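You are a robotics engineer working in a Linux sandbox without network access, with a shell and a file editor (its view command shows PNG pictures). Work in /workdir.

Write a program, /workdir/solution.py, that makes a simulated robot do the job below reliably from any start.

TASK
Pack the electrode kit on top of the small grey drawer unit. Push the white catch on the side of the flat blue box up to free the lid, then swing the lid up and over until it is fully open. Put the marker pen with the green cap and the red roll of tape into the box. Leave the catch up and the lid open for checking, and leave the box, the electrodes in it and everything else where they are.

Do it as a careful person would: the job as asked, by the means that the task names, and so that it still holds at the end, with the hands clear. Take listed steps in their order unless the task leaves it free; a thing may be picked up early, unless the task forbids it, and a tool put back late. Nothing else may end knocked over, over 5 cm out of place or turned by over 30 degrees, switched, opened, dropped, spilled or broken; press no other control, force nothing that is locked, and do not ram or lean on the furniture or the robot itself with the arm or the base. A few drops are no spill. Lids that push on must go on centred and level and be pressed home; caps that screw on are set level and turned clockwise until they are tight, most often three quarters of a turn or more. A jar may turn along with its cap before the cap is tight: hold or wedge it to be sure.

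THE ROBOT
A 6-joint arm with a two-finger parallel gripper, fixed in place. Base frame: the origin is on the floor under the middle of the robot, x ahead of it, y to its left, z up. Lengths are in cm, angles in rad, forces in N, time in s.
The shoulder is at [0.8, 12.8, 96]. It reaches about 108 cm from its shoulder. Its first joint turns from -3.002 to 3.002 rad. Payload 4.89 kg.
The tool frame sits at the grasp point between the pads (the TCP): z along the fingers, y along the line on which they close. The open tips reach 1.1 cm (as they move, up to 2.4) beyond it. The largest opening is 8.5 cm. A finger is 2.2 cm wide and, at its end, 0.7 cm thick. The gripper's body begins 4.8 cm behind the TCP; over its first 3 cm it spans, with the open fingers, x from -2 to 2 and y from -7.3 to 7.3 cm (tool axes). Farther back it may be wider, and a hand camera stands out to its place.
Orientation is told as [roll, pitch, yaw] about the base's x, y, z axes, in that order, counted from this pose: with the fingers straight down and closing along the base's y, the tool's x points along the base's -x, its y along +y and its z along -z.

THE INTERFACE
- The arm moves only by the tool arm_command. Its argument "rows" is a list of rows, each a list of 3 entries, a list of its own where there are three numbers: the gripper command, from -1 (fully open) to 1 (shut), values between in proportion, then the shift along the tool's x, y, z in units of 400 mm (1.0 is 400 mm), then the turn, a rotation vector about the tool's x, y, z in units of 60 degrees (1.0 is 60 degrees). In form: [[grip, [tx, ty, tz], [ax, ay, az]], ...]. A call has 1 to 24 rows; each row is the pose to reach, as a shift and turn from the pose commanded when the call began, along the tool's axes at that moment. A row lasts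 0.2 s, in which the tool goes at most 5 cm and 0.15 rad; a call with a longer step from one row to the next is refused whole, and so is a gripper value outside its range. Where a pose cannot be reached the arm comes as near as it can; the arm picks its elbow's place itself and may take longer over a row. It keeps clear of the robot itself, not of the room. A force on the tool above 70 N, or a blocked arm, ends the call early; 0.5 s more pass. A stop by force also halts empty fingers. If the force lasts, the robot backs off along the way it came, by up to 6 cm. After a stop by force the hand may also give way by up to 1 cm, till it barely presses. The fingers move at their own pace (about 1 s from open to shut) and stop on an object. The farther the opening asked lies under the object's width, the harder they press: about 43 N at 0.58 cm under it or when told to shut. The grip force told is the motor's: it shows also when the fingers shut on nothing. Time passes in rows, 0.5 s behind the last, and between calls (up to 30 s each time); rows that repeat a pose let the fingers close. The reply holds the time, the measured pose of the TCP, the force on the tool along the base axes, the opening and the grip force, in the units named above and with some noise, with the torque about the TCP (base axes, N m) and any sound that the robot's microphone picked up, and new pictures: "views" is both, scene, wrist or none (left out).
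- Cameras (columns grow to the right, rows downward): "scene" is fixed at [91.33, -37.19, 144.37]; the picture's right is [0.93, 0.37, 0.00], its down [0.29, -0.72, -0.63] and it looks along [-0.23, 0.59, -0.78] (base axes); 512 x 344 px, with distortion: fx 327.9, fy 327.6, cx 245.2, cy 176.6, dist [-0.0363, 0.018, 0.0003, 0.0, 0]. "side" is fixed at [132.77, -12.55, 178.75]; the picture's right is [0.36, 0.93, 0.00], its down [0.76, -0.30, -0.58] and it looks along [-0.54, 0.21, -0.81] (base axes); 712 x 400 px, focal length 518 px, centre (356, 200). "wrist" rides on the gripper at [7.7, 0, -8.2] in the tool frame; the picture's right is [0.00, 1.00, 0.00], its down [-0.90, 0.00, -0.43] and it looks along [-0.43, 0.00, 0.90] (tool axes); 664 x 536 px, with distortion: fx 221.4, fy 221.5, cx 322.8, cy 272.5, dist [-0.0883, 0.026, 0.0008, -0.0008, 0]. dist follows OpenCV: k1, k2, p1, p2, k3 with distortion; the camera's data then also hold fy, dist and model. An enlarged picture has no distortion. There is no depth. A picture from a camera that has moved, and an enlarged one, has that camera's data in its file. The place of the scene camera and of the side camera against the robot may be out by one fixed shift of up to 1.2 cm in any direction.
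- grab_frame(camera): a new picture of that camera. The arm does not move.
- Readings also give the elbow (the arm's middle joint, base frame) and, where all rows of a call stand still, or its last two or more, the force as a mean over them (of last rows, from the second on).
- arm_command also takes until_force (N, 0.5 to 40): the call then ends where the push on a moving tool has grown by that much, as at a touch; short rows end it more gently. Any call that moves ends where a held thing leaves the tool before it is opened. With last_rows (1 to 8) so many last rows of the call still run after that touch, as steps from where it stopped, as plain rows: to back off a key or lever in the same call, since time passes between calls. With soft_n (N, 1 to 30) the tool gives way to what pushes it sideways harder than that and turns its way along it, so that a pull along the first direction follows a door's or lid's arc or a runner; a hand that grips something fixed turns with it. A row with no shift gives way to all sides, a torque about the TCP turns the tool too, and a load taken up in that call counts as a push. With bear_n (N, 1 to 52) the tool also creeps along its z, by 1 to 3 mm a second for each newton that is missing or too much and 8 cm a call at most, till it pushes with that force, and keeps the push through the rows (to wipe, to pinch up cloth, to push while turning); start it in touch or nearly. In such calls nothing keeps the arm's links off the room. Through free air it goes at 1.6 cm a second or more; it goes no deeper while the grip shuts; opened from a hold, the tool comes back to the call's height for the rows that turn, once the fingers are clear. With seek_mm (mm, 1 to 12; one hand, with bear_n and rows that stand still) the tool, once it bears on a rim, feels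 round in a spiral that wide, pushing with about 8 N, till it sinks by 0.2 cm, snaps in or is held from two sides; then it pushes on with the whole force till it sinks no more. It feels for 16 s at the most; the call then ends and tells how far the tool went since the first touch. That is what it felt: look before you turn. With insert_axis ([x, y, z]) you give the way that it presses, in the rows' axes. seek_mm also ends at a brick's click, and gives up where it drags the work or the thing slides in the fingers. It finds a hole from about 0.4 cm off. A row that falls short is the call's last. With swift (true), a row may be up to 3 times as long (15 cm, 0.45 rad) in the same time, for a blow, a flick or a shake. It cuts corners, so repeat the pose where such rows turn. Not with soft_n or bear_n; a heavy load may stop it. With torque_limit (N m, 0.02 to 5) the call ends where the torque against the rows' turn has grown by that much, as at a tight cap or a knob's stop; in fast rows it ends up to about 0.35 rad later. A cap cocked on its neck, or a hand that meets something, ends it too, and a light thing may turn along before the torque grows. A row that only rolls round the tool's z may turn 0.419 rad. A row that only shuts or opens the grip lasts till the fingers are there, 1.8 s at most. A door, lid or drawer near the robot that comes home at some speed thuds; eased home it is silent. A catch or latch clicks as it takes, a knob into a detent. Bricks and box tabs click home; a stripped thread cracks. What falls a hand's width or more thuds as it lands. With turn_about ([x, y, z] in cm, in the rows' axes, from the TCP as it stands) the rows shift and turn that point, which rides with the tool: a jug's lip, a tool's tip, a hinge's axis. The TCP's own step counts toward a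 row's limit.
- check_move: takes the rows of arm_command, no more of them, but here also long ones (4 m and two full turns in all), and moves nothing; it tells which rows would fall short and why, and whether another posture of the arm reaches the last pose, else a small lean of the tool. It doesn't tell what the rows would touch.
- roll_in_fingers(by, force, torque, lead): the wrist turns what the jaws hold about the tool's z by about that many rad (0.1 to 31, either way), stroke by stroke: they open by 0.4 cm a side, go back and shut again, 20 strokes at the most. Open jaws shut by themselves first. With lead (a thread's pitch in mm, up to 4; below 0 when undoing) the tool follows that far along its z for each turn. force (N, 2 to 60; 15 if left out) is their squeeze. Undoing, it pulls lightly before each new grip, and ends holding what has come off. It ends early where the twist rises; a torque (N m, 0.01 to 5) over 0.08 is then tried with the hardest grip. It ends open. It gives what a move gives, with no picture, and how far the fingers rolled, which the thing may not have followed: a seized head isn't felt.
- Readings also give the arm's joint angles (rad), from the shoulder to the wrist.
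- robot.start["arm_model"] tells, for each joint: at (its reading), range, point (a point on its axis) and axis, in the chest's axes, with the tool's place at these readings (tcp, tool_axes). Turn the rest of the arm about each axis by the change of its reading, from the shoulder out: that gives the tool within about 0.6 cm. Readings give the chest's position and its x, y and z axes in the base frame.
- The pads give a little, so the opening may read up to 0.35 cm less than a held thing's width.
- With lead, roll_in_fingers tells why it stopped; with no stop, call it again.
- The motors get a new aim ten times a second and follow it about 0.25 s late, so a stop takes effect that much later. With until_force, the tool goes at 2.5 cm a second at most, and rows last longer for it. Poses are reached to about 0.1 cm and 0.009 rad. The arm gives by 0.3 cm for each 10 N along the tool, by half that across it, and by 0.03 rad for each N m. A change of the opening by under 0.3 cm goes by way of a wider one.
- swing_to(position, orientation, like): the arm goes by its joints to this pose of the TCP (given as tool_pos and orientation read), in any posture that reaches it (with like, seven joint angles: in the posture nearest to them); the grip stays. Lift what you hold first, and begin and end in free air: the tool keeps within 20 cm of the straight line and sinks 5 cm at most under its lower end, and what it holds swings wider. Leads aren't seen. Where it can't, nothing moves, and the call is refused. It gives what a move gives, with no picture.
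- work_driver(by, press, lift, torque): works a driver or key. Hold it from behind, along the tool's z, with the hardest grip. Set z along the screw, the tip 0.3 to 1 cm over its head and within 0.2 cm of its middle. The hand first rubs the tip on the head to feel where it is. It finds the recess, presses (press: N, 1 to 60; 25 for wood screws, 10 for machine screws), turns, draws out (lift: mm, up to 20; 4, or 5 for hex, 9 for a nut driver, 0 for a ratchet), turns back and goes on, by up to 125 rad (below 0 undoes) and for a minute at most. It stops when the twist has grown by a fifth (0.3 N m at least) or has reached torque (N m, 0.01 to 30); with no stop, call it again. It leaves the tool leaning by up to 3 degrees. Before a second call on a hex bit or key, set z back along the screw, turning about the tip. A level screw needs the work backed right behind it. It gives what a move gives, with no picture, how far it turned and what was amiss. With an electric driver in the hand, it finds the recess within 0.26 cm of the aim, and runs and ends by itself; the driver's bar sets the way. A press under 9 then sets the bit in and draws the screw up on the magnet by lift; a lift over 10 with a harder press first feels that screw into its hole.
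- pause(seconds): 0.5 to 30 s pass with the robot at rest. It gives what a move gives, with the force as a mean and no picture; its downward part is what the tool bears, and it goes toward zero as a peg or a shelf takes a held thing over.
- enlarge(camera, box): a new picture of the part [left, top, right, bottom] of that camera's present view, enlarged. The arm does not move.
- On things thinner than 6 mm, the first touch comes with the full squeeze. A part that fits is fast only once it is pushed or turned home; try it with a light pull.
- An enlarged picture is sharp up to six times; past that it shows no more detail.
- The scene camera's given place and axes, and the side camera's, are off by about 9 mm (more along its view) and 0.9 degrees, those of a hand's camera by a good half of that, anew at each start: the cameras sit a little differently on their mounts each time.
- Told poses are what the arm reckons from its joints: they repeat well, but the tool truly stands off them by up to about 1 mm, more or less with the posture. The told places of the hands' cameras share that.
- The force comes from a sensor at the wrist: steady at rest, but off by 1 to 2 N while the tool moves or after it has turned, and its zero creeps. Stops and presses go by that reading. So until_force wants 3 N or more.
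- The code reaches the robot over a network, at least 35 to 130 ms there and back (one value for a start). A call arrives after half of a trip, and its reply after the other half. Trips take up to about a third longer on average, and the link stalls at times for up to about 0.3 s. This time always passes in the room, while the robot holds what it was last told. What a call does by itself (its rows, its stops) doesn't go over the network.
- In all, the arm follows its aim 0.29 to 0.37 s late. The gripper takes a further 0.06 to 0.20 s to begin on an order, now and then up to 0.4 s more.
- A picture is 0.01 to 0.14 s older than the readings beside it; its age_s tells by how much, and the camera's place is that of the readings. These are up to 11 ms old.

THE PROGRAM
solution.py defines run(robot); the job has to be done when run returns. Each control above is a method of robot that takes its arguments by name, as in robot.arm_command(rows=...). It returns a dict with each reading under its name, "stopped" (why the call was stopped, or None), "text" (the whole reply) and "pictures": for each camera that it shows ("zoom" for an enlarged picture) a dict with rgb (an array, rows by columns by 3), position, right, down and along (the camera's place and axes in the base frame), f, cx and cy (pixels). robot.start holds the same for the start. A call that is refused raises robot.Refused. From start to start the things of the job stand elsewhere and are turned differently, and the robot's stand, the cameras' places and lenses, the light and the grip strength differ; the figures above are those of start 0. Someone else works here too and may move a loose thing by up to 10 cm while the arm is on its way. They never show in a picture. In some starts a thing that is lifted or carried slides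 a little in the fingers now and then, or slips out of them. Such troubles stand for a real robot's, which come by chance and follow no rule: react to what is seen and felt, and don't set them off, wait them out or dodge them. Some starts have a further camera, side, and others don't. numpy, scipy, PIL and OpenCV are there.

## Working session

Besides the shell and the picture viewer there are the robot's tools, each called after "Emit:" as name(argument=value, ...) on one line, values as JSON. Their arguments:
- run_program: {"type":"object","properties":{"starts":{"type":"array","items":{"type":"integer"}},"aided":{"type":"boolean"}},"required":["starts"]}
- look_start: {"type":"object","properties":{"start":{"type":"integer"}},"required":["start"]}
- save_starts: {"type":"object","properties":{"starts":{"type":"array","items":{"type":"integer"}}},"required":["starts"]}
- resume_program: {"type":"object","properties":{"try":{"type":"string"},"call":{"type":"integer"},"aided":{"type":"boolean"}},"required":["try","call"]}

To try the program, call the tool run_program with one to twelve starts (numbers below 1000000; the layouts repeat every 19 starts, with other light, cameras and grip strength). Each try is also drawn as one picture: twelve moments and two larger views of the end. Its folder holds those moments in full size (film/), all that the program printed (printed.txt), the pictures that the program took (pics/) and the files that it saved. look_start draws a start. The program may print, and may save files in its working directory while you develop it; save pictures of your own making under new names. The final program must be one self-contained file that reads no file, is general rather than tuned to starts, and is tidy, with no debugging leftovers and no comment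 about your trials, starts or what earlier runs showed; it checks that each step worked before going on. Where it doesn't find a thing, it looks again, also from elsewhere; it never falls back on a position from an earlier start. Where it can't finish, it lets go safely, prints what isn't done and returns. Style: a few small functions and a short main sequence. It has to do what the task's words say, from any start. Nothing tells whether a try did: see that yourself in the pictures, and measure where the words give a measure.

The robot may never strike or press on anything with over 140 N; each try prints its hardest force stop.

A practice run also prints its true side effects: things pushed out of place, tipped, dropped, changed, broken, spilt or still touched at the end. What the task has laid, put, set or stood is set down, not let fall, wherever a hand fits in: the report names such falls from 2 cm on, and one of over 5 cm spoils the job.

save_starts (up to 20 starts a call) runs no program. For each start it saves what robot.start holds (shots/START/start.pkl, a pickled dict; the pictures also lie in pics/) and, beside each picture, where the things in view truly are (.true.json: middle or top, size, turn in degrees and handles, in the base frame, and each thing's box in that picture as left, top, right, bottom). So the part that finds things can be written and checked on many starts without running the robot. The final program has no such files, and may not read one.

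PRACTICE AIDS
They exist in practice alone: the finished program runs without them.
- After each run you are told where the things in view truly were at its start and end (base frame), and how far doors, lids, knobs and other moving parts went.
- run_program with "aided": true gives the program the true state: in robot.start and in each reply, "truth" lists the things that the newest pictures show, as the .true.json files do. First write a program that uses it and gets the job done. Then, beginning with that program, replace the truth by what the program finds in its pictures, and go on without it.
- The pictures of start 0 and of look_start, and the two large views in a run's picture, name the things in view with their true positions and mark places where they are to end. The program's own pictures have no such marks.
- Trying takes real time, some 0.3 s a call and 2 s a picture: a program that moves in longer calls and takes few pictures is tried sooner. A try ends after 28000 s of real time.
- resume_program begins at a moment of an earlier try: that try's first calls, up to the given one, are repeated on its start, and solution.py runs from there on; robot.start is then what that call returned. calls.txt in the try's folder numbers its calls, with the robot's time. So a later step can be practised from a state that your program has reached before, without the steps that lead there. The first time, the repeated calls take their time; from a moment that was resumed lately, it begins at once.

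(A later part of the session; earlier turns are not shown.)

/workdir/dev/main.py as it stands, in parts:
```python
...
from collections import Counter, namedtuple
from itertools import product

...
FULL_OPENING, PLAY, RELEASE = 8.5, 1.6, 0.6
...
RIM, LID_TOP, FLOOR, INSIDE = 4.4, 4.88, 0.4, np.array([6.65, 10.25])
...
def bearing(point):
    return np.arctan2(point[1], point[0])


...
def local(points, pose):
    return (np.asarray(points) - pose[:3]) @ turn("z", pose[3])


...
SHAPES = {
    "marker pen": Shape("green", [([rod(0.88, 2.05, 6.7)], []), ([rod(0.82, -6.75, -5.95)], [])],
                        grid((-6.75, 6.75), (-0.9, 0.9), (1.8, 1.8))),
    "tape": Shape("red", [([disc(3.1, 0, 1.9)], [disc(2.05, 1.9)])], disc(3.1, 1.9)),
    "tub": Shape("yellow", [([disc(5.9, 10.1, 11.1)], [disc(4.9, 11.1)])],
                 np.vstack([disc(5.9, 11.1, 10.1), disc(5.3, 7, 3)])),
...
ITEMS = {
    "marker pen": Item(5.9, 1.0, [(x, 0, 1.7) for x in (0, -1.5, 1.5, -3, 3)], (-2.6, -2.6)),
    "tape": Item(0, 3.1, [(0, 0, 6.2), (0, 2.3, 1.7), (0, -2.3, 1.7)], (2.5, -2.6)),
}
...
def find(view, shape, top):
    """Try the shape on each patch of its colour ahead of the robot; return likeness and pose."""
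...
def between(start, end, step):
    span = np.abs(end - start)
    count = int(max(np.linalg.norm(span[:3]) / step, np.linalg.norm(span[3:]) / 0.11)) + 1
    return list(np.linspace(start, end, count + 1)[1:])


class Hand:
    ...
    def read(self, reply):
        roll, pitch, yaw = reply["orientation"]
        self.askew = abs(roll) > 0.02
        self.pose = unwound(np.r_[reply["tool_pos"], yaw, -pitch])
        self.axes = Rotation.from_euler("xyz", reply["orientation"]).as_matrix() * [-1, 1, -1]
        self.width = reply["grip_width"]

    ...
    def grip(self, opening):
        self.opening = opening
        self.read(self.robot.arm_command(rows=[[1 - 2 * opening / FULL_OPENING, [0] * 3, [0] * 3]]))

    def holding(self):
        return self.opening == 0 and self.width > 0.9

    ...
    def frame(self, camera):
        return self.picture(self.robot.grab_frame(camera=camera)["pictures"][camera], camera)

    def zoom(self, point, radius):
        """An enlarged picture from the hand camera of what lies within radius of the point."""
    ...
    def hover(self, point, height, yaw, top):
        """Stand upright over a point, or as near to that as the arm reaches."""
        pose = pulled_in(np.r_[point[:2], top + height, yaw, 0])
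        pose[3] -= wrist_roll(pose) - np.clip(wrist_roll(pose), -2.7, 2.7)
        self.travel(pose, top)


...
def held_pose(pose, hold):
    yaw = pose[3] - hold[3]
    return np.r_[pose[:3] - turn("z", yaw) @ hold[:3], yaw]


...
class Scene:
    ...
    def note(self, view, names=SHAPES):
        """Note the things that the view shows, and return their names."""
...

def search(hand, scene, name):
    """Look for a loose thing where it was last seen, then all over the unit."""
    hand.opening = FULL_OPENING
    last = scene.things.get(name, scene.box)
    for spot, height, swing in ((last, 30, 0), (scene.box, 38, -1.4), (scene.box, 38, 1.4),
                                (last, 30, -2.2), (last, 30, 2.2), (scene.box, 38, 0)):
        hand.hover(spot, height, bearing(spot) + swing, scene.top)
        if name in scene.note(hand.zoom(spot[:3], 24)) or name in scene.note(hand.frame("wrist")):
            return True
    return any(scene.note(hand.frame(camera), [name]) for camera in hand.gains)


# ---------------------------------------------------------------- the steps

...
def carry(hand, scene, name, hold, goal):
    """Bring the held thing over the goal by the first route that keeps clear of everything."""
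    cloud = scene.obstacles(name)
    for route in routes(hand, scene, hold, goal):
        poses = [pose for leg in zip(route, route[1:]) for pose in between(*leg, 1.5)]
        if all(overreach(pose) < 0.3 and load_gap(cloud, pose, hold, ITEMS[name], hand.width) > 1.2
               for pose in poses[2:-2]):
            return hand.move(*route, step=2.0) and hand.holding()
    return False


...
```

View /workdir/v/a.png

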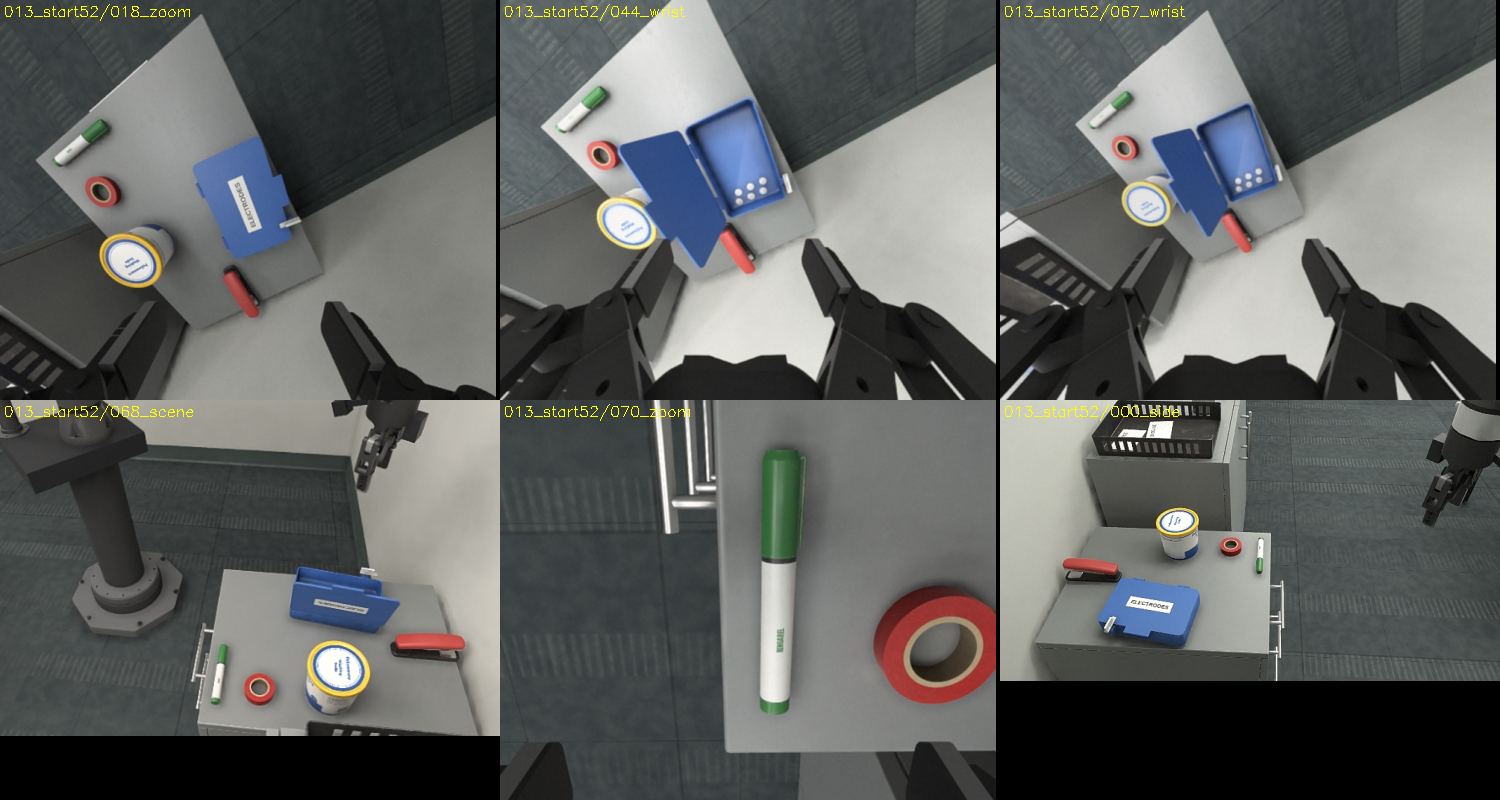

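```bash
cd /workdir && python3 - <<'E'
s=open('dev/main.py').read()
a=s.index('def search('); b=s.index('# ---------------------------------------------------------------- the steps')
s=s[:a]+'''def item_hints(hand, scene, name):
    """Where a loose thing may be: where it was last seen, then wherever a camera shows its like."""
    if name in scene.things:
        yield scene.things[name]
    for swing in (0, -1.4, 1.4, -2.6, 2.6):
        hand.hover(scene.box, 38, bearing(scene.box) + swing, scene.top)
        seen = [find(hand.frame(camera), SHAPES[name], scene.top) for camera in hand.gains]
        yield from (pose for score, pose in sorted(seen, key=lambda hit: -hit[0])
                    if score > 0.25 and np.linalg.norm(pose[:2] - scene.box[:2]) < 55)


def search(hand, scene, name):
    """Look closely at each hint until the thing is there."""
    hand.opening = FULL_OPENING
    for hint, swing in zip(item_hints(hand, scene, name), cycle((0, 0, 1.4, -1.4))):
        hand.hover(hint, 30, bearing(hint) + swing, scene.top)
        if name in scene.note(hand.zoom(hint[:3], 24)):
            return True
    return False


'''+s[b:]
s=s.replace('from itertools import product','from itertools import cycle, product')
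open('dev/main.py','w').write(s)
E
cat dev/main.py dev/shim.py > solution.py && python3 -c "import solution"
```

```text
(no output)
```

Emit:
run_program(starts=[52,57,58,59,61,62,63,64,65,68,69,70], aided=true)

```text
start 52: the program ran to its end; ended at 192 s after 85 calls; force stops 0; side effects: none; picture: runs/014_start52/film.png
truly, at the start (base frame, cm): electrode box catch middle [86.8, 32.7, 65.6], turned to -0.0 degrees (shut 0.0, open 90.0); electrode box lid middle [86.0, 22.8, 64.6], turned to -0.0 degrees (shut 0.0, open 105.0); marker pen middle [83.7, -11.2, 60.9], turned 135.0 degrees; electrode box middle [85.6, 23.3, 62.5], turned 37.0 degrees; insulating tape middle [91.7, -7.3, 60.9], turned 175.0 degrees
truly, at the end (base frame, cm): electrode box catch middle [87.0, 32.5, 65.6], turned to 88.6 degrees (shut 0.0, open 90.0); electrode box lid middle [92.1, 14.8, 71.4], turned to 105.0 degrees (shut 0.0, open 105.0); marker pen middle [82.7, 22.8, 61.3], turned -142.0 degrees; electrode box middle [85.9, 22.8, 62.5], turned 38.0 degrees; insulating tape middle [85.9, 18.6, 61.3], turned 129.0 degrees; snap electrode middle [91.2, 26.2, 60.8], turned 38.0 degrees; snap electrode middle [89.1, 28.5, 60.8], turned 38.0 degrees; snap electrode middle [93.3, 23.8, 60.8], turned 38.0 degrees; snap electrode middle [91.4, 29.3, 60.8], turned 38.0 degrees; snap electrode middle [93.4, 27.0, 60.8], turned 38.0 degrees; snap electrode middle [95.5, 24.7, 60.8], turned 38.0 degrees; lid middle [101.2, 3.6, 70.6], turned -45.0 degrees; stapler arm middle [108.2, 27.5, 64.1], turned to -0.0 degrees (shut 0.0, open 9.0); washing soda tub middle [101.2, 3.6, 65.4], turned -45.0 degrees; stapler middle [108.3, 27.6, 61.6],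 turned -135.0 degrees; top drawer unit drawer middle [88.6, 8.0, 50.3], slid to 0.0 (shut 0.0, open 45.5)
truly, parts that move: electrode box catch turns from 0 (shut) to 90 (open) degrees: -0 at the start, -0 to 88.6 on the way, 88.6 at the end; electrode box lid turns from 0 (shut) to 105 (open) degrees: -0 at the start, -0 to 105 on the way, 105 at the end; stapler arm turns from 0 (shut) to 9 (open) degrees: -0 at the start, -0 to -0 on the way, -0 at the end; top drawer unit drawer slides from 0 (shut) to 455 (open) mm: 0 at the start, 0 to 0 on the way, 0 at the end; middle drawer unit drawer slides from 0 (shut) to 455 (open) mm: 0 at the start, 0 to 0 on the way, 0 at the end; left supply cupboard door turns from 0 (shut) to 108 (open) degrees: 0 at the start, 0 to 0 on the way, 0 at the end
Done: the catch and the lid are open, and the marker pen and the tape are in the box.

start 57: the program ran to its end; ended at 155 s after 67 calls; force stops 0; side effects: none; picture: runs/014_start57/film.png
truly, at the start (base frame, cm): electrode box catch middle [76.6, 17.0, 65.6], turned to -0.0 degrees (shut 0.0, open 90.0); electrode box lid middle [85.9, 20.6, 64.6], turned to -0.0 degrees (shut 0.0, open 105.0); marker pen middle [77.7, -2.8, 60.9], turned -56.0 degrees; electrode box middle [85.5, 20.0, 62.5], turned 152.0 degrees; insulating tape middle [86.7, -11.2, 60.9], turned -151.0 degrees
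truly, at the end (base frame, cm): electrode box catch middle [76.6, 17.4, 65.6], turned to 88.8 degrees (shut 0.0, open 90.0); electrode box lid middle [90.4, 29.5, 71.4], turned to 105.0 degrees (shut 0.0, open 105.0); marker pen middle [87.0, 17.5, 61.3], turned -28.0 degrees; electrode box middle [85.8, 20.5, 62.5], turned 153.0 degrees; insulating tape middle [89.6, 22.2, 61.3], turned -73.0 degrees; lid middle [99.8, 2.3, 70.6], turned -45.0 degrees; snap electrode middle [80.6, 23.9, 60.8], turned 153.0 degrees; snap electrode middle [79.3, 21.0, 60.8], turned 153.0 degrees; snap electrode middle [81.8, 26.7, 60.8], turned 153.0 degrees; snap electrode middle [77.6, 22.7, 60.8], turned 153.0 degrees; snap electrode middle [78.8, 25.6, 60.8], turned 153.0 degrees; snap electrode middle [80.1, 28.4, 60.8], turned 153.0 degrees; stapler arm middle [106.8, 26.2, 64.1], turned to -0.0 degrees (shut 0.0, open 9.0); washing soda tub middle [99.8, 2.3, 65.4], turned -45.0 degrees; stapler middle [106.9, 26.3, 61.6], turned -135.0 degrees; top drawer unit drawer middle [88.6, 8.0, 50.3], slid to 0.0 (shut 0.0, open 45.5)
truly, parts that move: electrode box catch turns from 0 (shut) to 90 (open) degrees: -0 at the start, -0 to 88.8 on the way, 88.8 at the end; electrode box lid turns from 0 (shut) to 105 (open) degrees: -0 at the start, -0 to 105 on the way, 105 at the end; stapler arm turns from 0 (shut) to 9 (open) degrees: -0 at the start, -0 to -0 on the way, -0 at the end; top drawer unit drawer slides from 0 (shut) to 455 (open) mm: 0 at the start, 0 to 0 on the way, 0 at the end; middle drawer unit drawer slides from 0 (shut) to 455 (open) mm: 0 at the start, 0 to 0 on the way, 0 at the end; left supply cupboard door turns from 0 (shut) to 108 (open) degrees: 0 at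 the start, 0 to 0 on the way, 0 at the end
Done: the catch and the lid are open, and the marker pen and the tape are in the box.

start 58: the program ran to its end; ended at 152 s after 67 calls; force stops 0; side effects: none; picture: runs/014_start58/film.png
truly, at the start (base frame, cm): electrode box catch middle [76.9, 19.0, 65.6], turned to -0.0 degrees (shut 0.0, open 90.0); electrode box lid middle [81.6, 10.3, 64.6], turned to -0.0 degrees (shut 0.0, open 105.0); marker pen middle [77.2, -10.7, 60.9], turned 135.0 degrees; electrode box middle [80.9, 10.5, 62.5], turned 69.0 degrees; insulating tape middle [85.3, -20.6, 60.9], turned 30.0 degrees
truly, at the end (base frame, cm): electrode box catch middle [77.1, 19.0, 65.6], turned to 88.8 degrees (shut 0.0, open 90.0); electrode box lid middle [90.9, 6.8, 71.4], turned to 105.0 degrees (shut 0.0, open 105.0); marker pen middle [79.0, 8.5, 61.3], turned 69.0 degrees; electrode box middle [81.4, 10.3, 62.5], turned 70.0 degrees; insulating tape middle [84.0, 6.7, 61.3], turned 24.0 degrees; snap electrode middle [84.1, 15.9, 60.8], turned 70.0 degrees; snap electrode middle [81.1, 16.8, 60.8], turned 70.0 degrees; snap electrode middle [87.1, 15.0, 60.8], turned 70.0 degrees; snap electrode middle [82.6, 18.7, 60.8], turned 70.0 degrees; snap electrode middle [85.5, 17.8, 60.8], turned 70.0 degrees; snap electrode middle [88.5, 17.0, 60.8], turned 70.0 degrees; lid middle [98.1, -12.5, 70.6], turned -45.0 degrees; stapler arm middle [105.0, 11.4, 64.1], turned to -0.0 degrees (shut 0.0, open 9.0); stapler middle [105.1, 11.5, 61.6], turned -135.0 degrees; washing soda tub middle [98.1, -12.5, 65.4], turned -45.0 degrees; top drawer unit drawer middle [88.6, 0.9, 50.3], slid to 0.0 (shut 0.0, open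 45.5)
truly, parts that move: electrode box catch turns from 0 (shut) to 90 (open) degrees: -0 at the start, -0 to 88.8 on the way, 88.8 at the end; electrode box lid turns from 0 (shut) to 105 (open) degrees: -0 at the start, -0 to 105 on the way, 105 at the end; stapler arm turns from 0 (shut) to 9 (open) degrees: -0 at the start, -0 to -0 on the way, -0 at the end; top drawer unit drawer slides from 0 (shut) to 455 (open) mm: 0 at the start, 0 to 0 on the way, 0 at the end; middle drawer unit drawer slides from 0 (shut) to 455 (open) mm: 0 at the start, 0 to 0 on the way, 0 at the end; left supply cupboard door turns from 0 (shut) to 108 (open) degrees: 0 at the start, 0 to 0 on the way, 0 at the end
Done: the catch and the lid are open, and the marker pen and the tape are in the box.

start 59: the program ran to its end; ended at 153 s after 67 calls; force stops 0; side effects: none; picture: runs/014_start59/film.png
truly, at the start (base frame, cm): electrode box catch middle [61.3, 6.5, 65.6], turned to -0.0 degrees (shut 0.0, open 90.0); electrode box lid middle [71.2, 7.1, 64.6], turned to -0.0 degrees (shut 0.0, open 105.0); marker pen middle [65.1, -2.7, 60.9], turned 136.0 degrees; electrode box middle [70.7, 6.6, 62.5], turned 135.0 degrees; insulating tape middle [72.0, -15.0, 60.9], turned -133.0 degrees
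truly, at the end (base frame, cm): electrode box catch middle [61.4, 6.7, 65.6], turned to 89.0 degrees (shut 0.0, open 90.0); electrode box lid middle [78.2, 14.1, 71.4], turned to 105.0 degrees (shut 0.0, open 105.0); marker pen middle [71.5, 3.8, 61.3], turned 135.0 degrees; electrode box middle [71.1, 6.9, 62.5], turned 135.0 degrees; insulating tape middle [75.2, 7.2, 61.3], turned -62.0 degrees; lid middle [85.4, -6.9, 70.6], turned -45.0 degrees; snap electrode middle [67.1, 11.7, 60.8], turned 135.0 degrees; snap electrode middle [65.0, 9.4, 60.8], turned 135.0 degrees; snap electrode middle [69.2, 14.1, 60.8], turned 135.0 degrees; snap electrode middle [63.9, 11.5, 60.8], turned 135.0 degrees; snap electrode middle [66.0, 13.9, 60.8], turned 135.0 degrees; snap electrode middle [68.0, 16.2, 60.8], turned 135.0 degrees; washing soda tub middle [85.4, -6.9, 65.4], turned -45.0 degrees; stapler arm middle [92.4, 17.0, 64.1], turned to -0.0 degrees (shut 0.0, open 9.0); stapler middle [92.5, 17.1, 61.6], turned -135.0 degrees; top drawer unit drawer middle [81.5, 0.9, 50.3], slid to 0.0 (shut 0.0, open 45.5)
truly, parts that move: electrode box catch turns from 0 (shut) to 90 (open) degrees: -0 at the start, -0 to 89 on the way, 89 at the end; electrode box lid turns from 0 (shut) to 105 (open) degrees: -0 at the start, -0 to 105 on the way, 105 at the end; stapler arm turns from 0 (shut) to 9 (open) degrees: -0 at the start, -0 to -0 on the way, -0 at the end; top drawer unit drawer slides from 0 (shut) to 455 (open) mm: 0 at the start, 0 to 0 on the way, 0 at the end; middle drawer unit drawer slides from 0 (shut) to 455 (open) mm: 0 at the start, 0 to 0 on the way, 0 at the end
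Done: the catch and the lid are open, and the marker pen and the tape are in the box.

start 61: the program ran to its end; ended at 153 s after 67 calls; force stops 0; side effects: none; picture: runs/014_start61/film.png
truly, at the start (base frame, cm): electrode box catch middle [73.2, 7.4, 65.6], turned to -0.0 degrees (shut 0.0, open 90.0); electrode box lid middle [83.0, 8.8, 64.6], turned to -0.0 degrees (shut 0.0, open 105.0); marker pen middle [77.3, -4.2, 60.9], turned -56.0 degrees; electrode box middle [82.6, 8.2, 62.5], turned 139.0 degrees; insulating tape middle [89.8, -15.1, 60.9], turned 108.0 degrees
truly, at the end (base frame, cm): electrode box catch middle [73.5, 7.9, 65.6], turned to 89.3 degrees (shut 0.0, open 90.0); electrode box lid middle [89.8, 16.4, 71.4], turned to 105.0 degrees (shut 0.0, open 105.0); marker pen middle [83.8, 5.5, 61.3], turned -41.0 degrees; electrode box middle [83.1, 8.8, 62.5], turned 139.0 degrees; insulating tape middle [87.2, 9.5, 61.3], turned 166.0 degrees; snap electrode middle [78.8, 13.3, 60.8], turned 139.0 degrees; snap electrode middle [76.9, 10.8, 60.8], turned 139.0 degrees; snap electrode middle [80.8, 15.8, 60.8], turned 139.0 degrees; snap electrode middle [75.7, 12.9, 60.8], turned 139.0 degrees; snap electrode middle [77.6, 15.4, 60.8], turned 139.0 degrees; snap electrode middle [79.5, 17.8, 60.8], turned 139.0 degrees; lid middle [100.9, -8.3, 70.6], turned -45.0 degrees; washing soda tub middle [100.9, -8.3, 65.4], turned -45.0 degrees; stapler arm middle [107.9, 15.7, 64.1], turned to -0.0 degrees (shut 0.0, open 9.0); stapler middle [108.0, 15.8, 61.6], turned -135.0 degrees; top drawer unit drawer middle [92.1, 4.4, 50.3], slid to 0.0 (shut 0.0, open 45.5)
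truly, parts that move: electrode box catch turns from 0 (shut) to 90 (open) degrees: -0 at the start, -0 to 89.3 on the way, 89.3 at the end; electrode box lid turns from 0 (shut) to 105 (open) degrees: -0 at the start, -0 to 105 on the way, 105 at the end; stapler arm turns from 0 (shut) to 9 (open) degrees: -0 at the start, -0 to -0 on the way, -0 at the end; top drawer unit drawer slides from 0 (shut) to 455 (open) mm: 0 at the start, 0 to 0 on the way, 0 at the end; middle drawer unit drawer slides from 0 (shut) to 455 (open) mm: 0 at the start, 0 to 0 on the way, 0 at the end; left supply cupboard door turns from 0 (shut) to 108 (open) degrees: 0 at the start, 0 to 0 on the way, 0 at the end
Done: the catch and the lid are open, and the marker pen and the tape are in the box.

start 62: the program ran to its end; ended at 154 s after 67 calls; force stops 0; side effects: none; picture: runs/014_start62/film.png
truly, at the start (base frame, cm): electrode box catch middle [78.0, 10.8, 65.6], turned to -0.0 degrees (shut 0.0, open 90.0); electrode box lid middle [87.9, 11.5, 64.6], turned to -0.0 degrees (shut 0.0, open 105.0); marker pen middle [76.9, -0.3, 60.9], turned -17.0 degrees; electrode box middle [87.4, 11.0, 62.5], turned 135.0 degrees; insulating tape middle [84.3, -9.9, 60.9], turned -161.0 degrees
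truly, at the end (base frame, cm): electrode box catch middle [78.2, 11.0, 65.6], turned to 88.3 degrees (shut 0.0, open 90.0); electrode box lid middle [94.9, 18.6, 71.4], turned to 105.0 degrees (shut 0.0, open 105.0); marker pen middle [88.3, 8.1, 61.3], turned -44.0 degrees; electrode box middle [87.9, 11.3, 62.5], turned 136.0 degrees; insulating tape middle [92.0, 11.8, 61.3], turned -99.0 degrees; lid middle [102.1, -2.5, 70.6], turned -45.0 degrees; snap electrode middle [83.9, 16.1, 60.8], turned 136.0 degrees; snap electrode middle [81.8, 13.7, 60.8], turned 136.0 degrees; snap electrode middle [85.9, 18.4, 60.8], turned 136.0 degrees; snap electrode middle [80.7, 15.8, 60.8], turned 136.0 degrees; snap electrode middle [82.7, 18.2, 60.8], turned 136.0 degrees; snap electrode middle [84.7, 20.6, 60.8], turned 136.0 degrees; washing soda tub middle [102.1, -2.5, 65.4], turned -45.0 degrees; stapler arm middle [109.1, 21.4, 64.1], turned to -0.0 degrees (shut 0.0, open 9.0); stapler middle [109.2, 21.5, 61.6], turned -135.0 degrees; top drawer unit drawer middle [92.1, 4.4, 50.3], slid to 0.0 (shut 0.0, open 45.5)
truly, parts that move: electrode box catch turns from 0 (shut) to 90 (open) degrees: -0 at the start, -0 to 88.3 on the way, 88.3 at the end; electrode box lid turns from 0 (shut) to 105 (open) degrees: -0 at the start, -0 to 105 on the way, 105 at the end; stapler arm turns from 0 (shut) to 9 (open) degrees: -0 at the start, -0 to -0 on the way, -0 at the end; top drawer unit drawer slides from 0 (shut) to 455 (open) mm: 0 at the start, 0 to 0 on the way, 0 at the end; middle drawer unit drawer slides from 0 (shut) to 455 (open) mm: 0 at the start, 0 to 0 on the way, 0 at the end
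Done: the catch and the lid are open, and the marker pen and the tape are in the box.

start 63: the program ran to its end; ended at 187 s after 79 calls; force stops 0; side effects: none; picture: runs/014_start63/film.png
truly, at the start (base frame, cm): electrode box catch middle [68.2, 11.4, 65.6], turned to -0.0 degrees (shut 0.0, open 90.0); electrode box lid middle [78.1, 11.5, 64.6], turned to -0.0 degrees (shut 0.0, open 105.0); marker pen middle [67.9, -5.2, 60.9], turned 128.0 degrees; electrode box middle [77.5, 11.0, 62.5], turned 131.0 degrees; insulating tape middle [82.0, -15.3, 60.9], turned -46.0 degrees; lid middle [95.0, -2.6, 70.6], turned -45.0 degrees; washing soda tub middle [95.0, -2.6, 65.4], turned -45.0 degrees
truly, at the end (base frame, cm): electrode box catch middle [68.3, 11.6, 65.6], turned to 88.8 degrees (shut 0.0, open 90.0); electrode box lid middle [85.6, 17.9, 71.4], turned to 105.0 degrees (shut 0.0, open 105.0); marker pen middle [78.4, 8.2, 61.3], turned 131.0 degrees; electrode box middle [78.0, 11.2, 62.5], turned 132.0 degrees; insulating tape middle [82.3, 11.4, 61.3], turned 20.0 degrees; lid middle [95.0, -2.6, 70.6], turned -45.0 degrees; snap electrode middle [74.4, 16.2, 60.8], turned 132.0 degrees; snap electrode middle [72.2, 14.0, 60.8], turned 132.0 degrees; snap electrode middle [76.6, 18.4, 60.8], turned 132.0 degrees; snap electrode middle [71.2, 16.2, 60.8], turned 132.0 degrees; snap electrode middle [73.4, 18.4, 60.8], turned 132.0 degrees; snap electrode middle [75.6, 20.6, 60.8], turned 132.0 degrees; washing soda tub middle [95.0, -2.6, 65.4], turned -45.0 degrees; stapler arm middle [101.9, 21.3, 64.1], turned to -0.0 degrees (shut 0.0, open 9.0); stapler middle [102.0, 21.4, 61.6], turned -135.0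 degrees; top drawer unit drawer middle [85.0, 4.4, 50.3], slid to 0.0 (shut 0.0, open 45.5)
truly, parts that move: electrode box catch turns from 0 (shut) to 90 (open) degrees: -0 at the start, -0 to 88.8 on the way, 88.8 at the end; electrode box lid turns from 0 (shut) to 105 (open) degrees: -0 at the start, -0 to 105 on the way, 105 at the end; stapler arm turns from 0 (shut) to 9 (open) degrees: -0 at the start, -0 to -0 on the way, -0 at the end; top drawer unit drawer slides from 0 (shut) to 455 (open) mm: 0 at the start, 0 to 0 on the way, 0 at the end; middle drawer unit drawer slides from 0 (shut) to 455 (open) mm: 0 at the start, 0 to 0 on the way, 0 at the end; left supply cupboard door turns from 0 (shut) to 108 (open) degrees: 0 at the start, 0 to 0 on the way, 0 at the end
Done: the catch and the lid are open, and the marker pen and the tape are in the box.

start 64: the program ran to its end; ended at 183 s after 78 calls; force stops 0; side effects: none; picture: runs/014_start64/film.png
truly, at the start (base frame, cm): electrode box catch middle [73.1, 11.0, 65.6], turned to -0.0 degrees (shut 0.0, open 90.0); electrode box lid middle [81.8, 15.8, 64.6], turned to -0.0 degrees (shut 0.0, open 105.0); marker pen middle [62.5, 4.1, 60.9], turned 104.0 degrees; electrode box middle [81.5, 15.2, 62.5], turned 160.0 degrees; insulating tape middle [92.3, -11.5, 60.9], turned 2.0 degrees
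truly, at the end (base frame, cm): electrode box catch middle [73.1, 11.3, 65.6], turned to 88.5 degrees (shut 0.0, open 90.0); electrode box lid middle [85.2, 25.1, 71.4], turned to 105.0 degrees (shut 0.0, open 105.0); marker pen middle [83.5, 13.1, 61.3], turned 160.0 degrees; electrode box middle [81.8, 15.6, 62.5], turned 160.0 degrees; insulating tape middle [85.3, 17.9, 61.3], turned 60.0 degrees; lid middle [97.0, -0.6, 70.6], turned -45.0 degrees; snap electrode middle [76.1, 18.3, 60.8], turned 160.0 degrees; snap electrode middle [75.3, 15.3, 60.8], turned 160.0 degrees; snap electrode middle [77.0, 21.2, 60.8], turned 160.0 degrees; snap electrode middle [73.3, 16.7, 60.8], turned 160.0 degrees; snap electrode middle [74.2, 19.7, 60.8], turned 160.0 degrees; snap electrode middle [75.1, 22.7, 60.8], turned 160.0 degrees; washing soda tub middle [97.0, -0.6, 65.4], turned -45.0 degrees; stapler arm middle [104.0, 23.4, 64.1], turned to -0.0 degrees (shut 0.0, open 9.0); stapler middle [104.1, 23.5, 61.6], turned -135.0 degrees; top drawer unit drawer middle [85.0, 4.4, 50.3], slid to 0.0 (shut 0.0, open 45.5)
truly, parts that move: electrode box catch turns from 0 (shut) to 90 (open) degrees: -0 at the start, -0 to 88.5 on the way, 88.5 at the end; electrode box lid turns from 0 (shut) to 105 (open) degrees: -0 at the start, -0 to 105 on the way, 105 at the end; stapler arm turns from 0 (shut) to 9 (open) degrees: -0 at the start, -0 to -0 on the way, -0 at the end; top drawer unit drawer slides from 0 (shut) to 455 (open) mm: 0 at the start, 0 to 0 on the way, 0 at the end; middle drawer unit drawer slides from 0 (shut) to 455 (open) mm: 0 at the start, 0 to 0 on the way, 0 at the end; left supply cupboard door turns from 0 (shut) to 108 (open) degrees: 0 at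 the start, 0 to 0 on the way, 0 at the end
Done: the catch and the lid are open, and the marker pen and the tape are in the box.

start 65: the program ran to its end; ended at 155 s after 67 calls; force stops 0; side effects: none; picture: runs/014_start65/film.png
truly, at the start (base frame, cm): electrode box catch middle [84.8, 34.9, 65.6], turned to -0.0 degrees (shut 0.0, open 90.0); electrode box lid middle [85.8, 25.0, 64.6], turned to -0.0 degrees (shut 0.0, open 105.0); marker pen middle [68.1, 12.9, 60.9], turned 73.0 degrees; electrode box middle [85.3, 25.5, 62.5], turned 47.0 degrees; insulating tape middle [83.1, -11.7, 60.9], turned -37.0 degrees
truly, at the end (base frame, cm): electrode box catch middle [85.1, 34.8, 65.6], turned to 89.0 degrees (shut 0.0, open 90.0); electrode box lid middle [93.3, 18.4, 71.4], turned to 105.0 degrees (shut 0.0, open 105.0); marker pen middle [82.8, 24.5, 61.3], turned 48.0 degrees; electrode box middle [85.8, 25.2, 62.5], turned 48.0 degrees; insulating tape middle [86.5, 21.1, 61.3], turned -39.0 degrees; snap electrode middle [90.4, 29.4, 60.8], turned 48.0 degrees; snap electrode middle [87.9, 31.3, 60.8], turned 48.0 degrees; snap electrode middle [92.8, 27.5, 60.8], turned 48.0 degrees; stapler arm middle [100.2, 19.6, 64.1], turned to -0.0 degrees (shut 0.0, open 9.0); snap electrode middle [90.0, 32.5, 60.8], turned 48.0 degrees; snap electrode middle [92.4, 30.6, 60.8], turned 48.0 degrees; snap electrode middle [94.9, 28.7, 60.8], turned 48.0 degrees; stapler middle [100.3, 19.7, 61.6], turned -135.0 degrees; lid middle [93.3, -4.3, 70.6], turned -45.0 degrees; washing soda tub middle [93.3, -4.3, 65.4], turned -45.0 degrees; top drawer unit drawer middle [88.6, 8.0, 50.3], slid to 0.0 (shut 0.0, open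 45.5)
truly, parts that move: electrode box catch turns from 0 (shut) to 90 (open) degrees: -0 at the start, -0 to 89 on the way, 89 at the end; electrode box lid turns from 0 (shut) to 105 (open) degrees: -0 at the start, -0 to 105 on the way, 105 at the end; stapler arm turns from 0 (shut) to 9 (open) degrees: -0 at the start, -0 to -0 on the way, -0 at the end; top drawer unit drawer slides from 0 (shut) to 455 (open) mm: 0 at the start, 0 to 0 on the way, 0 at the end; middle drawer unit drawer slides from 0 (shut) to 455 (open) mm: 0 at the start, 0 to 0 on the way, 0 at the end; left supply cupboard door turns from 0 (shut) to 108 (open) degrees: 0 at the start, 0 to 0 on the way, 0 at the end
Done: the catch and the lid are open, and the marker pen and the tape are in the box.

start 68: the program ran to its end; ended at 159 s after 68 calls; force stops 0; side effects: none; picture: runs/014_start68/film.png
truly, at the start (base frame, cm): electrode box catch middle [75.4, 11.6, 65.6], turned to -0.0 degrees (shut 0.0, open 90.0); electrode box lid middle [85.1, 13.5, 64.6], turned to -0.0 degrees (shut 0.0, open 105.0); marker pen middle [76.2, -1.4, 60.9], turned -33.0 degrees; electrode box middle [84.6, 12.9, 62.5], turned 142.0 degrees; insulating tape middle [90.1, -14.9, 60.9], turned -39.0 degrees
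truly, at the end (base frame, cm): electrode box catch middle [75.4, 11.7, 65.6], turned to 88.5 degrees (shut 0.0, open 90.0); electrode box lid middle [91.0, 21.3, 71.4], turned to 105.0 degrees (shut 0.0, open 105.0); marker pen middle [85.6, 10.1, 61.3], turned -37.0 degrees; electrode box middle [84.9, 13.2, 62.5], turned 143.0 degrees; insulating tape middle [89.0, 14.2, 61.3], turned -25.0 degrees; lid middle [97.3, -4.7, 70.6], turned -45.0 degrees; snap electrode middle [80.3, 17.4, 60.8], turned 143.0 degrees; snap electrode middle [78.6, 14.8, 60.8], turned 143.0 degrees; snap electrode middle [82.1, 20.0, 60.8], turned 143.0 degrees; snap electrode middle [77.2, 16.8, 60.8], turned 143.0 degrees; snap electrode middle [78.9, 19.4, 60.8], turned 143.0 degrees; snap electrode middle [80.7, 22.0, 60.8], turned 143.0 degrees; stapler arm middle [104.3, 19.3, 64.1], turned to -0.0 degrees (shut 0.0, open 9.0); washing soda tub middle [97.3, -4.7, 65.4], turned -45.0 degrees; stapler middle [104.4, 19.4, 61.6], turned -135.0 degrees; top drawer unit drawer middle [88.6, 8.0, 50.3], slid to 0.0 (shut 0.0, open 45.5)
truly, parts that move: electrode box catch turns from 0 (shut) to 90 (open) degrees: -0 at the start, -0 to 88.5 on the way, 88.5 at the end; electrode box lid turns from 0 (shut) to 105 (open) degrees: -0 at the start, -0 to 105 on the way, 105 at the end; stapler arm turns from 0 (shut) to 9 (open) degrees: -0 at the start, -0 to -0 on the way, -0 at the end; top drawer unit drawer slides from 0 (shut) to 455 (open) mm: 0 at the start, 0 to 0 on the way, 0 at the end; middle drawer unit drawer slides from 0 (shut) to 455 (open) mm: 0 at the start, 0 to 0 on the way, 0 at the end; left supply cupboard door turns from 0 (shut) to 108 (open) degrees: 0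 at the start, 0 to 0 on the way, 0 at the end
Done: the catch and the lid are open, and the marker pen and the tape are in the box.

start 69: the program ran to its end; ended at 157 s after 67 calls; force stops 0; side effects: none; picture: runs/014_start69/film.png
truly, at the start (base frame, cm): electrode box catch middle [81.8, 27.3, 65.6], turned to -0.0 degrees (shut 0.0, open 90.0); electrode box lid middle [83.6, 17.5, 64.6], turned to -0.0 degrees (shut 0.0, open 105.0); marker pen middle [73.4, 3.1, 60.9], turned 167.0 degrees; electrode box middle [83.0, 18.0, 62.5], turned 51.0 degrees; insulating tape middle [86.3, -11.9, 60.9], turned 7.0 degrees
truly, at the end (base frame, cm): electrode box catch middle [82.2, 27.1, 65.6], turned to 88.8 degrees (shut 0.0, open 90.0); electrode box lid middle [91.5, 11.2, 71.4], turned to 105.0 degrees (shut 0.0, open 105.0); marker pen middle [80.5, 16.7, 61.3], turned -128.0 degrees; electrode box middle [83.6, 17.5, 62.5], turned 52.0 degrees; insulating tape middle [84.5, 13.3, 61.3], turned -12.0 degrees; lid middle [94.3, 3.8, 70.6], turned -45.0 degrees; snap electrode middle [87.9, 22.0, 60.8], turned 52.0 degrees; snap electrode middle [85.3, 23.8, 60.8], turned 52.0 degrees; snap electrode middle [90.4, 20.2, 60.8], turned 52.0 degrees; snap electrode middle [87.3, 25.1, 60.8], turned 52.0 degrees; snap electrode middle [89.9, 23.4, 60.8], turned 52.0 degrees; snap electrode middle [92.4, 21.6, 60.8], turned 52.0 degrees; washing soda tub middle [94.3, 3.8, 65.4], turned -45.0 degrees; stapler arm middle [101.3, 27.8, 64.1], turned to -0.0 degrees (shut 0.0, open 9.0); stapler middle [101.4, 27.9, 61.6], turned -135.0 degrees; top drawer unit drawer middle [85.0, 11.5, 50.3], slid to 0.0 (shut 0.0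, open 45.5)
truly, parts that move: electrode box catch turns from 0 (shut) to 90 (open) degrees: -0 at the start, -0 to 88.8 on the way, 88.8 at the end; electrode box lid turns from 0 (shut) to 105 (open) degrees: -0 at the start, -0 to 105 on the way, 105 at the end; stapler arm turns from 0 (shut) to 9 (open) degrees: -0 at the start, -0 to -0 on the way, -0 at the end; top drawer unit drawer slides from 0 (shut) to 455 (open) mm: 0 at the start, 0 to 0 on the way, 0 at the end; middle drawer unit drawer slides from 0 (shut) to 455 (open) mm: 0 at the start, 0 to 0 on the way, 0 at the end; left supply cupboard door turns from 0 (shut) to 108 (open) degrees: 0 at the start, 0 to 0 on the way, 0 at the end
Done: the catch and the lid are open, and the marker pen and the tape are in the box.

start 70: the program ran to its end; ended at 157 s after 68 calls; force stops 0; side effects: none; picture: runs/014_start70/film.png
truly, at the start (base frame, cm): electrode box catch middle [81.9, 24.2, 65.6], turned to -0.0 degrees (shut 0.0, open 90.0); electrode box lid middle [82.7, 14.3, 64.6], turned to -0.0 degrees (shut 0.0, open 105.0); marker pen middle [76.6, -9.3, 60.9], turned 136.0 degrees; electrode box middle [82.2, 14.8, 62.5], turned 46.0 degrees; insulating tape middle [83.9, -19.4, 60.9], turned 71.0 degrees
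truly, at the end (base frame, cm): electrode box catch middle [82.1, 24.1, 65.6], turned to 88.5 degrees (shut 0.0, open 90.0); electrode box lid middle [89.9, 7.4, 71.4], turned to 105.0 degrees (shut 0.0, open 105.0); marker pen middle [79.4, 13.6, 61.3], turned 47.0 degrees; electrode box middle [82.6, 14.4, 62.5], turned 46.0 degrees; insulating tape middle [83.1, 10.2, 61.3], turned 52.0 degrees; snap electrode middle [87.3, 18.5, 60.8], turned 46.0 degrees; snap electrode middle [84.9, 20.5, 60.8], turned 46.0 degrees; snap electrode middle [89.7, 16.4, 60.8], turned 46.0 degrees; snap electrode middle [87.0, 21.6, 60.8], turned 46.0 degrees; snap electrode middle [89.4, 19.6, 60.8], turned 46.0 degrees; snap electrode middle [91.8, 17.6, 60.8], turned 46.0 degrees; stapler arm middle [102.4, 14.7, 64.1], turned to -0.0 degrees (shut 0.0, open 9.0); lid middle [95.5, -9.2, 70.6], turned -45.0 degrees; stapler middle [102.5, 14.8, 61.6], turned -135.0 degrees; washing soda tub middle [95.5, -9.2, 65.4], turned -45.0 degrees; top drawer unit drawer middle [85.0, -2.6, 50.3], slid to 0.0 (shut 0.0, open 45.5)
truly, parts that move: electrode box catch turns from 0 (shut) to 90 (open) degrees: -0 at the start, -0 to 88.5 on the way, 88.5 at the end; electrode box lid turns from 0 (shut) to 105 (open) degrees: -0 at the start, -0 to 105 on the way, 105 at the end; stapler arm turns from 0 (shut) to 9 (open) degrees: -0 at the start, -0 to -0 on the way, -0 at the end; top drawer unit drawer slides from 0 (shut) to 455 (open) mm: 0 at the start, 0 to 0 on the way, 0 at the end; middle drawer unit drawer slides from 0 (shut) to 455 (open) mm: 0 at the start, 0 to 0 on the way, 0 at the end; left supply cupboard door turns from 0 (shut) to 108 (open) degrees: 0 at the start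, 0 to 0 on the way, 0 at the end
Done: the catch and the lid are open, and the marker pen and the tape are in the box.
```

```bash
cd /workdir && python3 dev/rep.py 014; grep "find green\|search\|^look_at_box\|^pick" runs/014_start52/log.txt | cut -c1-110; for s in 63 64; do echo == $s; grep "TRUTH marker\|TRUTH insul\|^pick\|^choose_hold\|^search" runs/014_start$s/log.txt | cut -c1-110; done
```

```text
014_start52 0/-2 0/90 102/92 105/88 102/88 102/90 | mark:MISS mark:ok tape:ok
014_start57 0/-2 0/94 105/90 102/90 102/90 | mark:ok tape:ok
014_start58 0/-2 0/90 102/90 102/92 102/92 | mark:ok tape:ok slid0.3
014_start59 0/-4 0/94 105/88 105/90 102/94 | mark:ok tape:ok
014_start61 0/-4 0/96 102/92 105/90 105/90 | mark:ok tape:ok
014_start62 0/-2 0/94 105/90 105/92 102/90 | mark:ok tape:ok
014_start63 0/-4 0/94 102/92 102/90 102/94 102/90 | mark:ok tape:MISS tape:ok
014_start64 0/-2 0/94 102/90 105/88 102/92 102/92 | mark:ok #57:stopped in row 13: the force on the tool changed by as much as was as tape:MISS tape:-0.42,0.5,lean0.37
014_start65 0/-2 0/90 102/90 102/90 102/88 | mark:ok tape:-0.22,0.04,lean0.12
014_start68 0/-2 0/94 102/92 102/92 105/94 | mark:ok tape:0.22,-0.0,lean0.12
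014_start69 0/0 0/90 105/90 102/88 105/86 | mark:ok tape:ok
014_start70 0/-2 0/90 102/88 102/86 105/86 | mark:ok tape:ok
   find green 140 0.53 [83.65, -11.41, 59.96, 134.51] 0.5s
   find green 140 0.29 [80.27, -0.75, 59.96, 80.68] 0.4s
look_at_box [86.04, 22.7, 59.96, 306.85] lid 0 catch -2 contents 0  
   find green 140 0.37 [79.14, -13.46, 59.96, 268.59] 0.3s
look_at_box [86.16, 22.55, 59.96, 307.53] lid 0 catch 90 contents 0  
   find green 140 0.38 [79.09, -13.47, 59.96, 268.08] 0.4s
look_at_box [86.44, 22.15, 59.96, 307.92] lid 102 catch 92 contents 234  
   find green 140 0.76 [82.78, -13.1, 59.96, 134.84] 0.5s
   find green 140 0.44 [83.66, -11.46, 59.96, 134.14] 0.4s
   find green 140 0.42 [82.23, -12.25, 59.96, 135.45] 0.4s
   find green 140 0.71 [83.47, -11.36, 59.96, 134.71] 0.5s
search ['marker pen'] True 3.3s
   find green 140 0.65 [83.5, -11.31, 59.96, 134.83] 1.0s
pick ['marker pen'] None 1.3s
   find green 140 0.46 [82.5, -3.66, 59.96, 133.51] 0.4s
look_at_box [86.39, 22.27, 59.96, 307.84] lid 105 catch 88 contents 241  
   find green 140 0.69 [82.24, -3.54, 59.96, 133.31] 0.7s
search ['marker pen'] True 1.9s
   find green 140 0.65 [82.29, -3.55, 59.96, 133.57] 0.8s
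pick ['marker pen'] [0.0, 0.0, 2.69, 3.14, 0.0] 1.3s
   find green 140 0.75 [82.85, 22.68, 59.96, 217.63] 0.5s
look_at_box [86.34, 22.17, 59.96, 308.28] lid 102 catch 88 contents 605  
   find green 140 0.0 None 0.0s
search ['tape'] True 1.0s
pick ['tape'] [0.0, 0.0, 2.12, 4.19, 0.0] 1.2s
   find green 140 0.74 [82.87, 22.7, 59.96, 217.85] 0.4s
look_at_box [86.35, 22.13, 59.96, 307.93] lid 102 catch 90 contents 1080  
== 63
search ['marker pen'] True 1.5s
choose_hold ['marker pen'] [[0.0, 0.0, 2.69, 3.14, 0.0], 1.7] 0.1s
      TRUTH marker pen [67.9, -5.2, 60.9] 127.0 0
pick ['marker pen'] [0.0, 0.0, 2.69, 3.14, 0.0] 1.2s
      TRUTH marker pen [78.5, 8.2, 66.7] 131.0 0
      TRUTH marker pen [78.5, 8.2, 66.8] 131.0 0
      TRUTH marker pen [78.4, 8.3, 62.4] 132.0 0
      TRUTH marker pen [78.4, 8.2, 61.3] 131.0 0
search ['tape'] True 1.4s
choose_hold ['tape'] [[0.0, 0.0, 2.12, 1.75, 0.0], 6.2] 0.7s
      TRUTH insulating tape [82.6, -5.8, 60.9] -45.0 0
pick ['tape'] None 1.1s
search ['tape'] True 2.0s
choose_hold ['tape'] [[0.0, 0.0, 2.12, 1.57, 0.0], 6.2] 1.0s
      TRUTH insulating tape [82.7, -5.8, 60.9] -45.0 0
pick ['tape'] [0.0, 0.0, 2.12, 1.57, 0.0] 1.6s
      TRUTH insulating tape [82.3, 11.3, 67.0] 19.0 0
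      TRUTH insulating tape [82.3, 11.2, 67.0] 19.0 0
      TRUTH insulating tape [82.3, 11.4, 62.5] 20.0 0
      TRUTH insulating tape [82.3, 11.4, 61.4] 20.0 1
      TRUTH insulating tape [82.3, 11.4, 61.3] 20.0 0
== 64
search ['marker pen'] True 1.3s
choose_hold ['marker pen'] [[0.0, 0.0, 2.69, 3.14, 0.0], 1.7] 0.1s
      TRUTH marker pen [62.4, 4.1, 60.9] 104.0 1
pick ['marker pen'] [0.0, 0.0, 2.69, 3.14, 0.0] 1.4s
      TRUTH marker pen [83.6, 13.1, 66.9] 160.0 0
      TRUTH marker pen [83.5, 13.1, 66.9] 160.0 1
      TRUTH marker pen [83.5, 13.1, 62.5] 160.0 0
      TRUTH marker pen [83.5, 13.1, 61.3] 160.0 0
search ['tape'] True 1.6s
choose_hold ['tape'] [[0.14, -0.17, 2.24, 2.27, 0.12], 6.2] 0.8s
      TRUTH insulating tape [89.7, -6.0, 60.9] 2.0 0
pick ['tape'] None 1.1s
search ['tape'] True 1.9s
choose_hold ['tape'] [[-0.42, 0.5, 2.39, 5.41, 0.37], 6.2] 1.2s
      TRUTH insulating tape [89.7, -6.0, 61.0] 2.0 0
pick ['tape'] [-0.42, 0.5, 2.39, 5.41, 0.37] 1.8s
      TRUTH insulating tape [84.5, 15.8, 66.9] 60.0 0
      TRUTH insulating tape [84.5, 16.0, 66.9] 60.0 0
      TRUTH insulating tape [85.1, 17.6, 62.4] 60.0 0
      TRUTH insulating tape [85.3, 17.9, 61.4] 60.0 0
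      TRUTH insulating tape [85.3, 17.9, 61.3] 60.0 0
```

```bash
cd /workdir && python3 - <<'E'
s=open('dev/main.py').read()
s=s.replace("""            return hand.move(*route, step=2.0) and hand.holding()
""","""            arrived = hand.move(*route, step=2.0)
            hand.grip(0)
            return arrived and hand.holding()
""")
open('dev/main.py','w').write(s)
E
cat > dev/drop.py <<'E'


# ---- development: let the thing go on purpose near the rim, to practise the recovery
import os as _os
_rng=np.random.default_rng(int.from_bytes(_os.urandom(4),'big'))
_DROP={n:_rng.uniform(-2.5,3.5) for n in ITEMS}
_carry0=carry
def carry(hand, scene, name, hold, goal):
    if name in _DROP:
        d=_DROP.pop(name); real=hand.move
        def move(*route, **k):
            del hand.move
            legs=[(i,p) for i,leg in enumerate(zip(route,route[1:])) for p in between(*leg,0.3)]
            i,p=next(((i,p) for i,p in legs if max(abs(local(held_pose(p,hold)[:3],scene.box)[:2])-INSIDE)<d),legs[-1])
            real(*route[:i+1],p,step=2.0); hand.grip(min(8.5,hand.width+1.5)); hand.grip(0)
            _TXT.append(f'DROP {name} d={d:.1f}')
            return False
        hand.move=move
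    return _carry0(hand, scene, name, hold, goal)
E
cat dev/main.py dev/drop.py dev/shim.py > solution.py && python3 -c "import solution"
```

```text
(no output)
```

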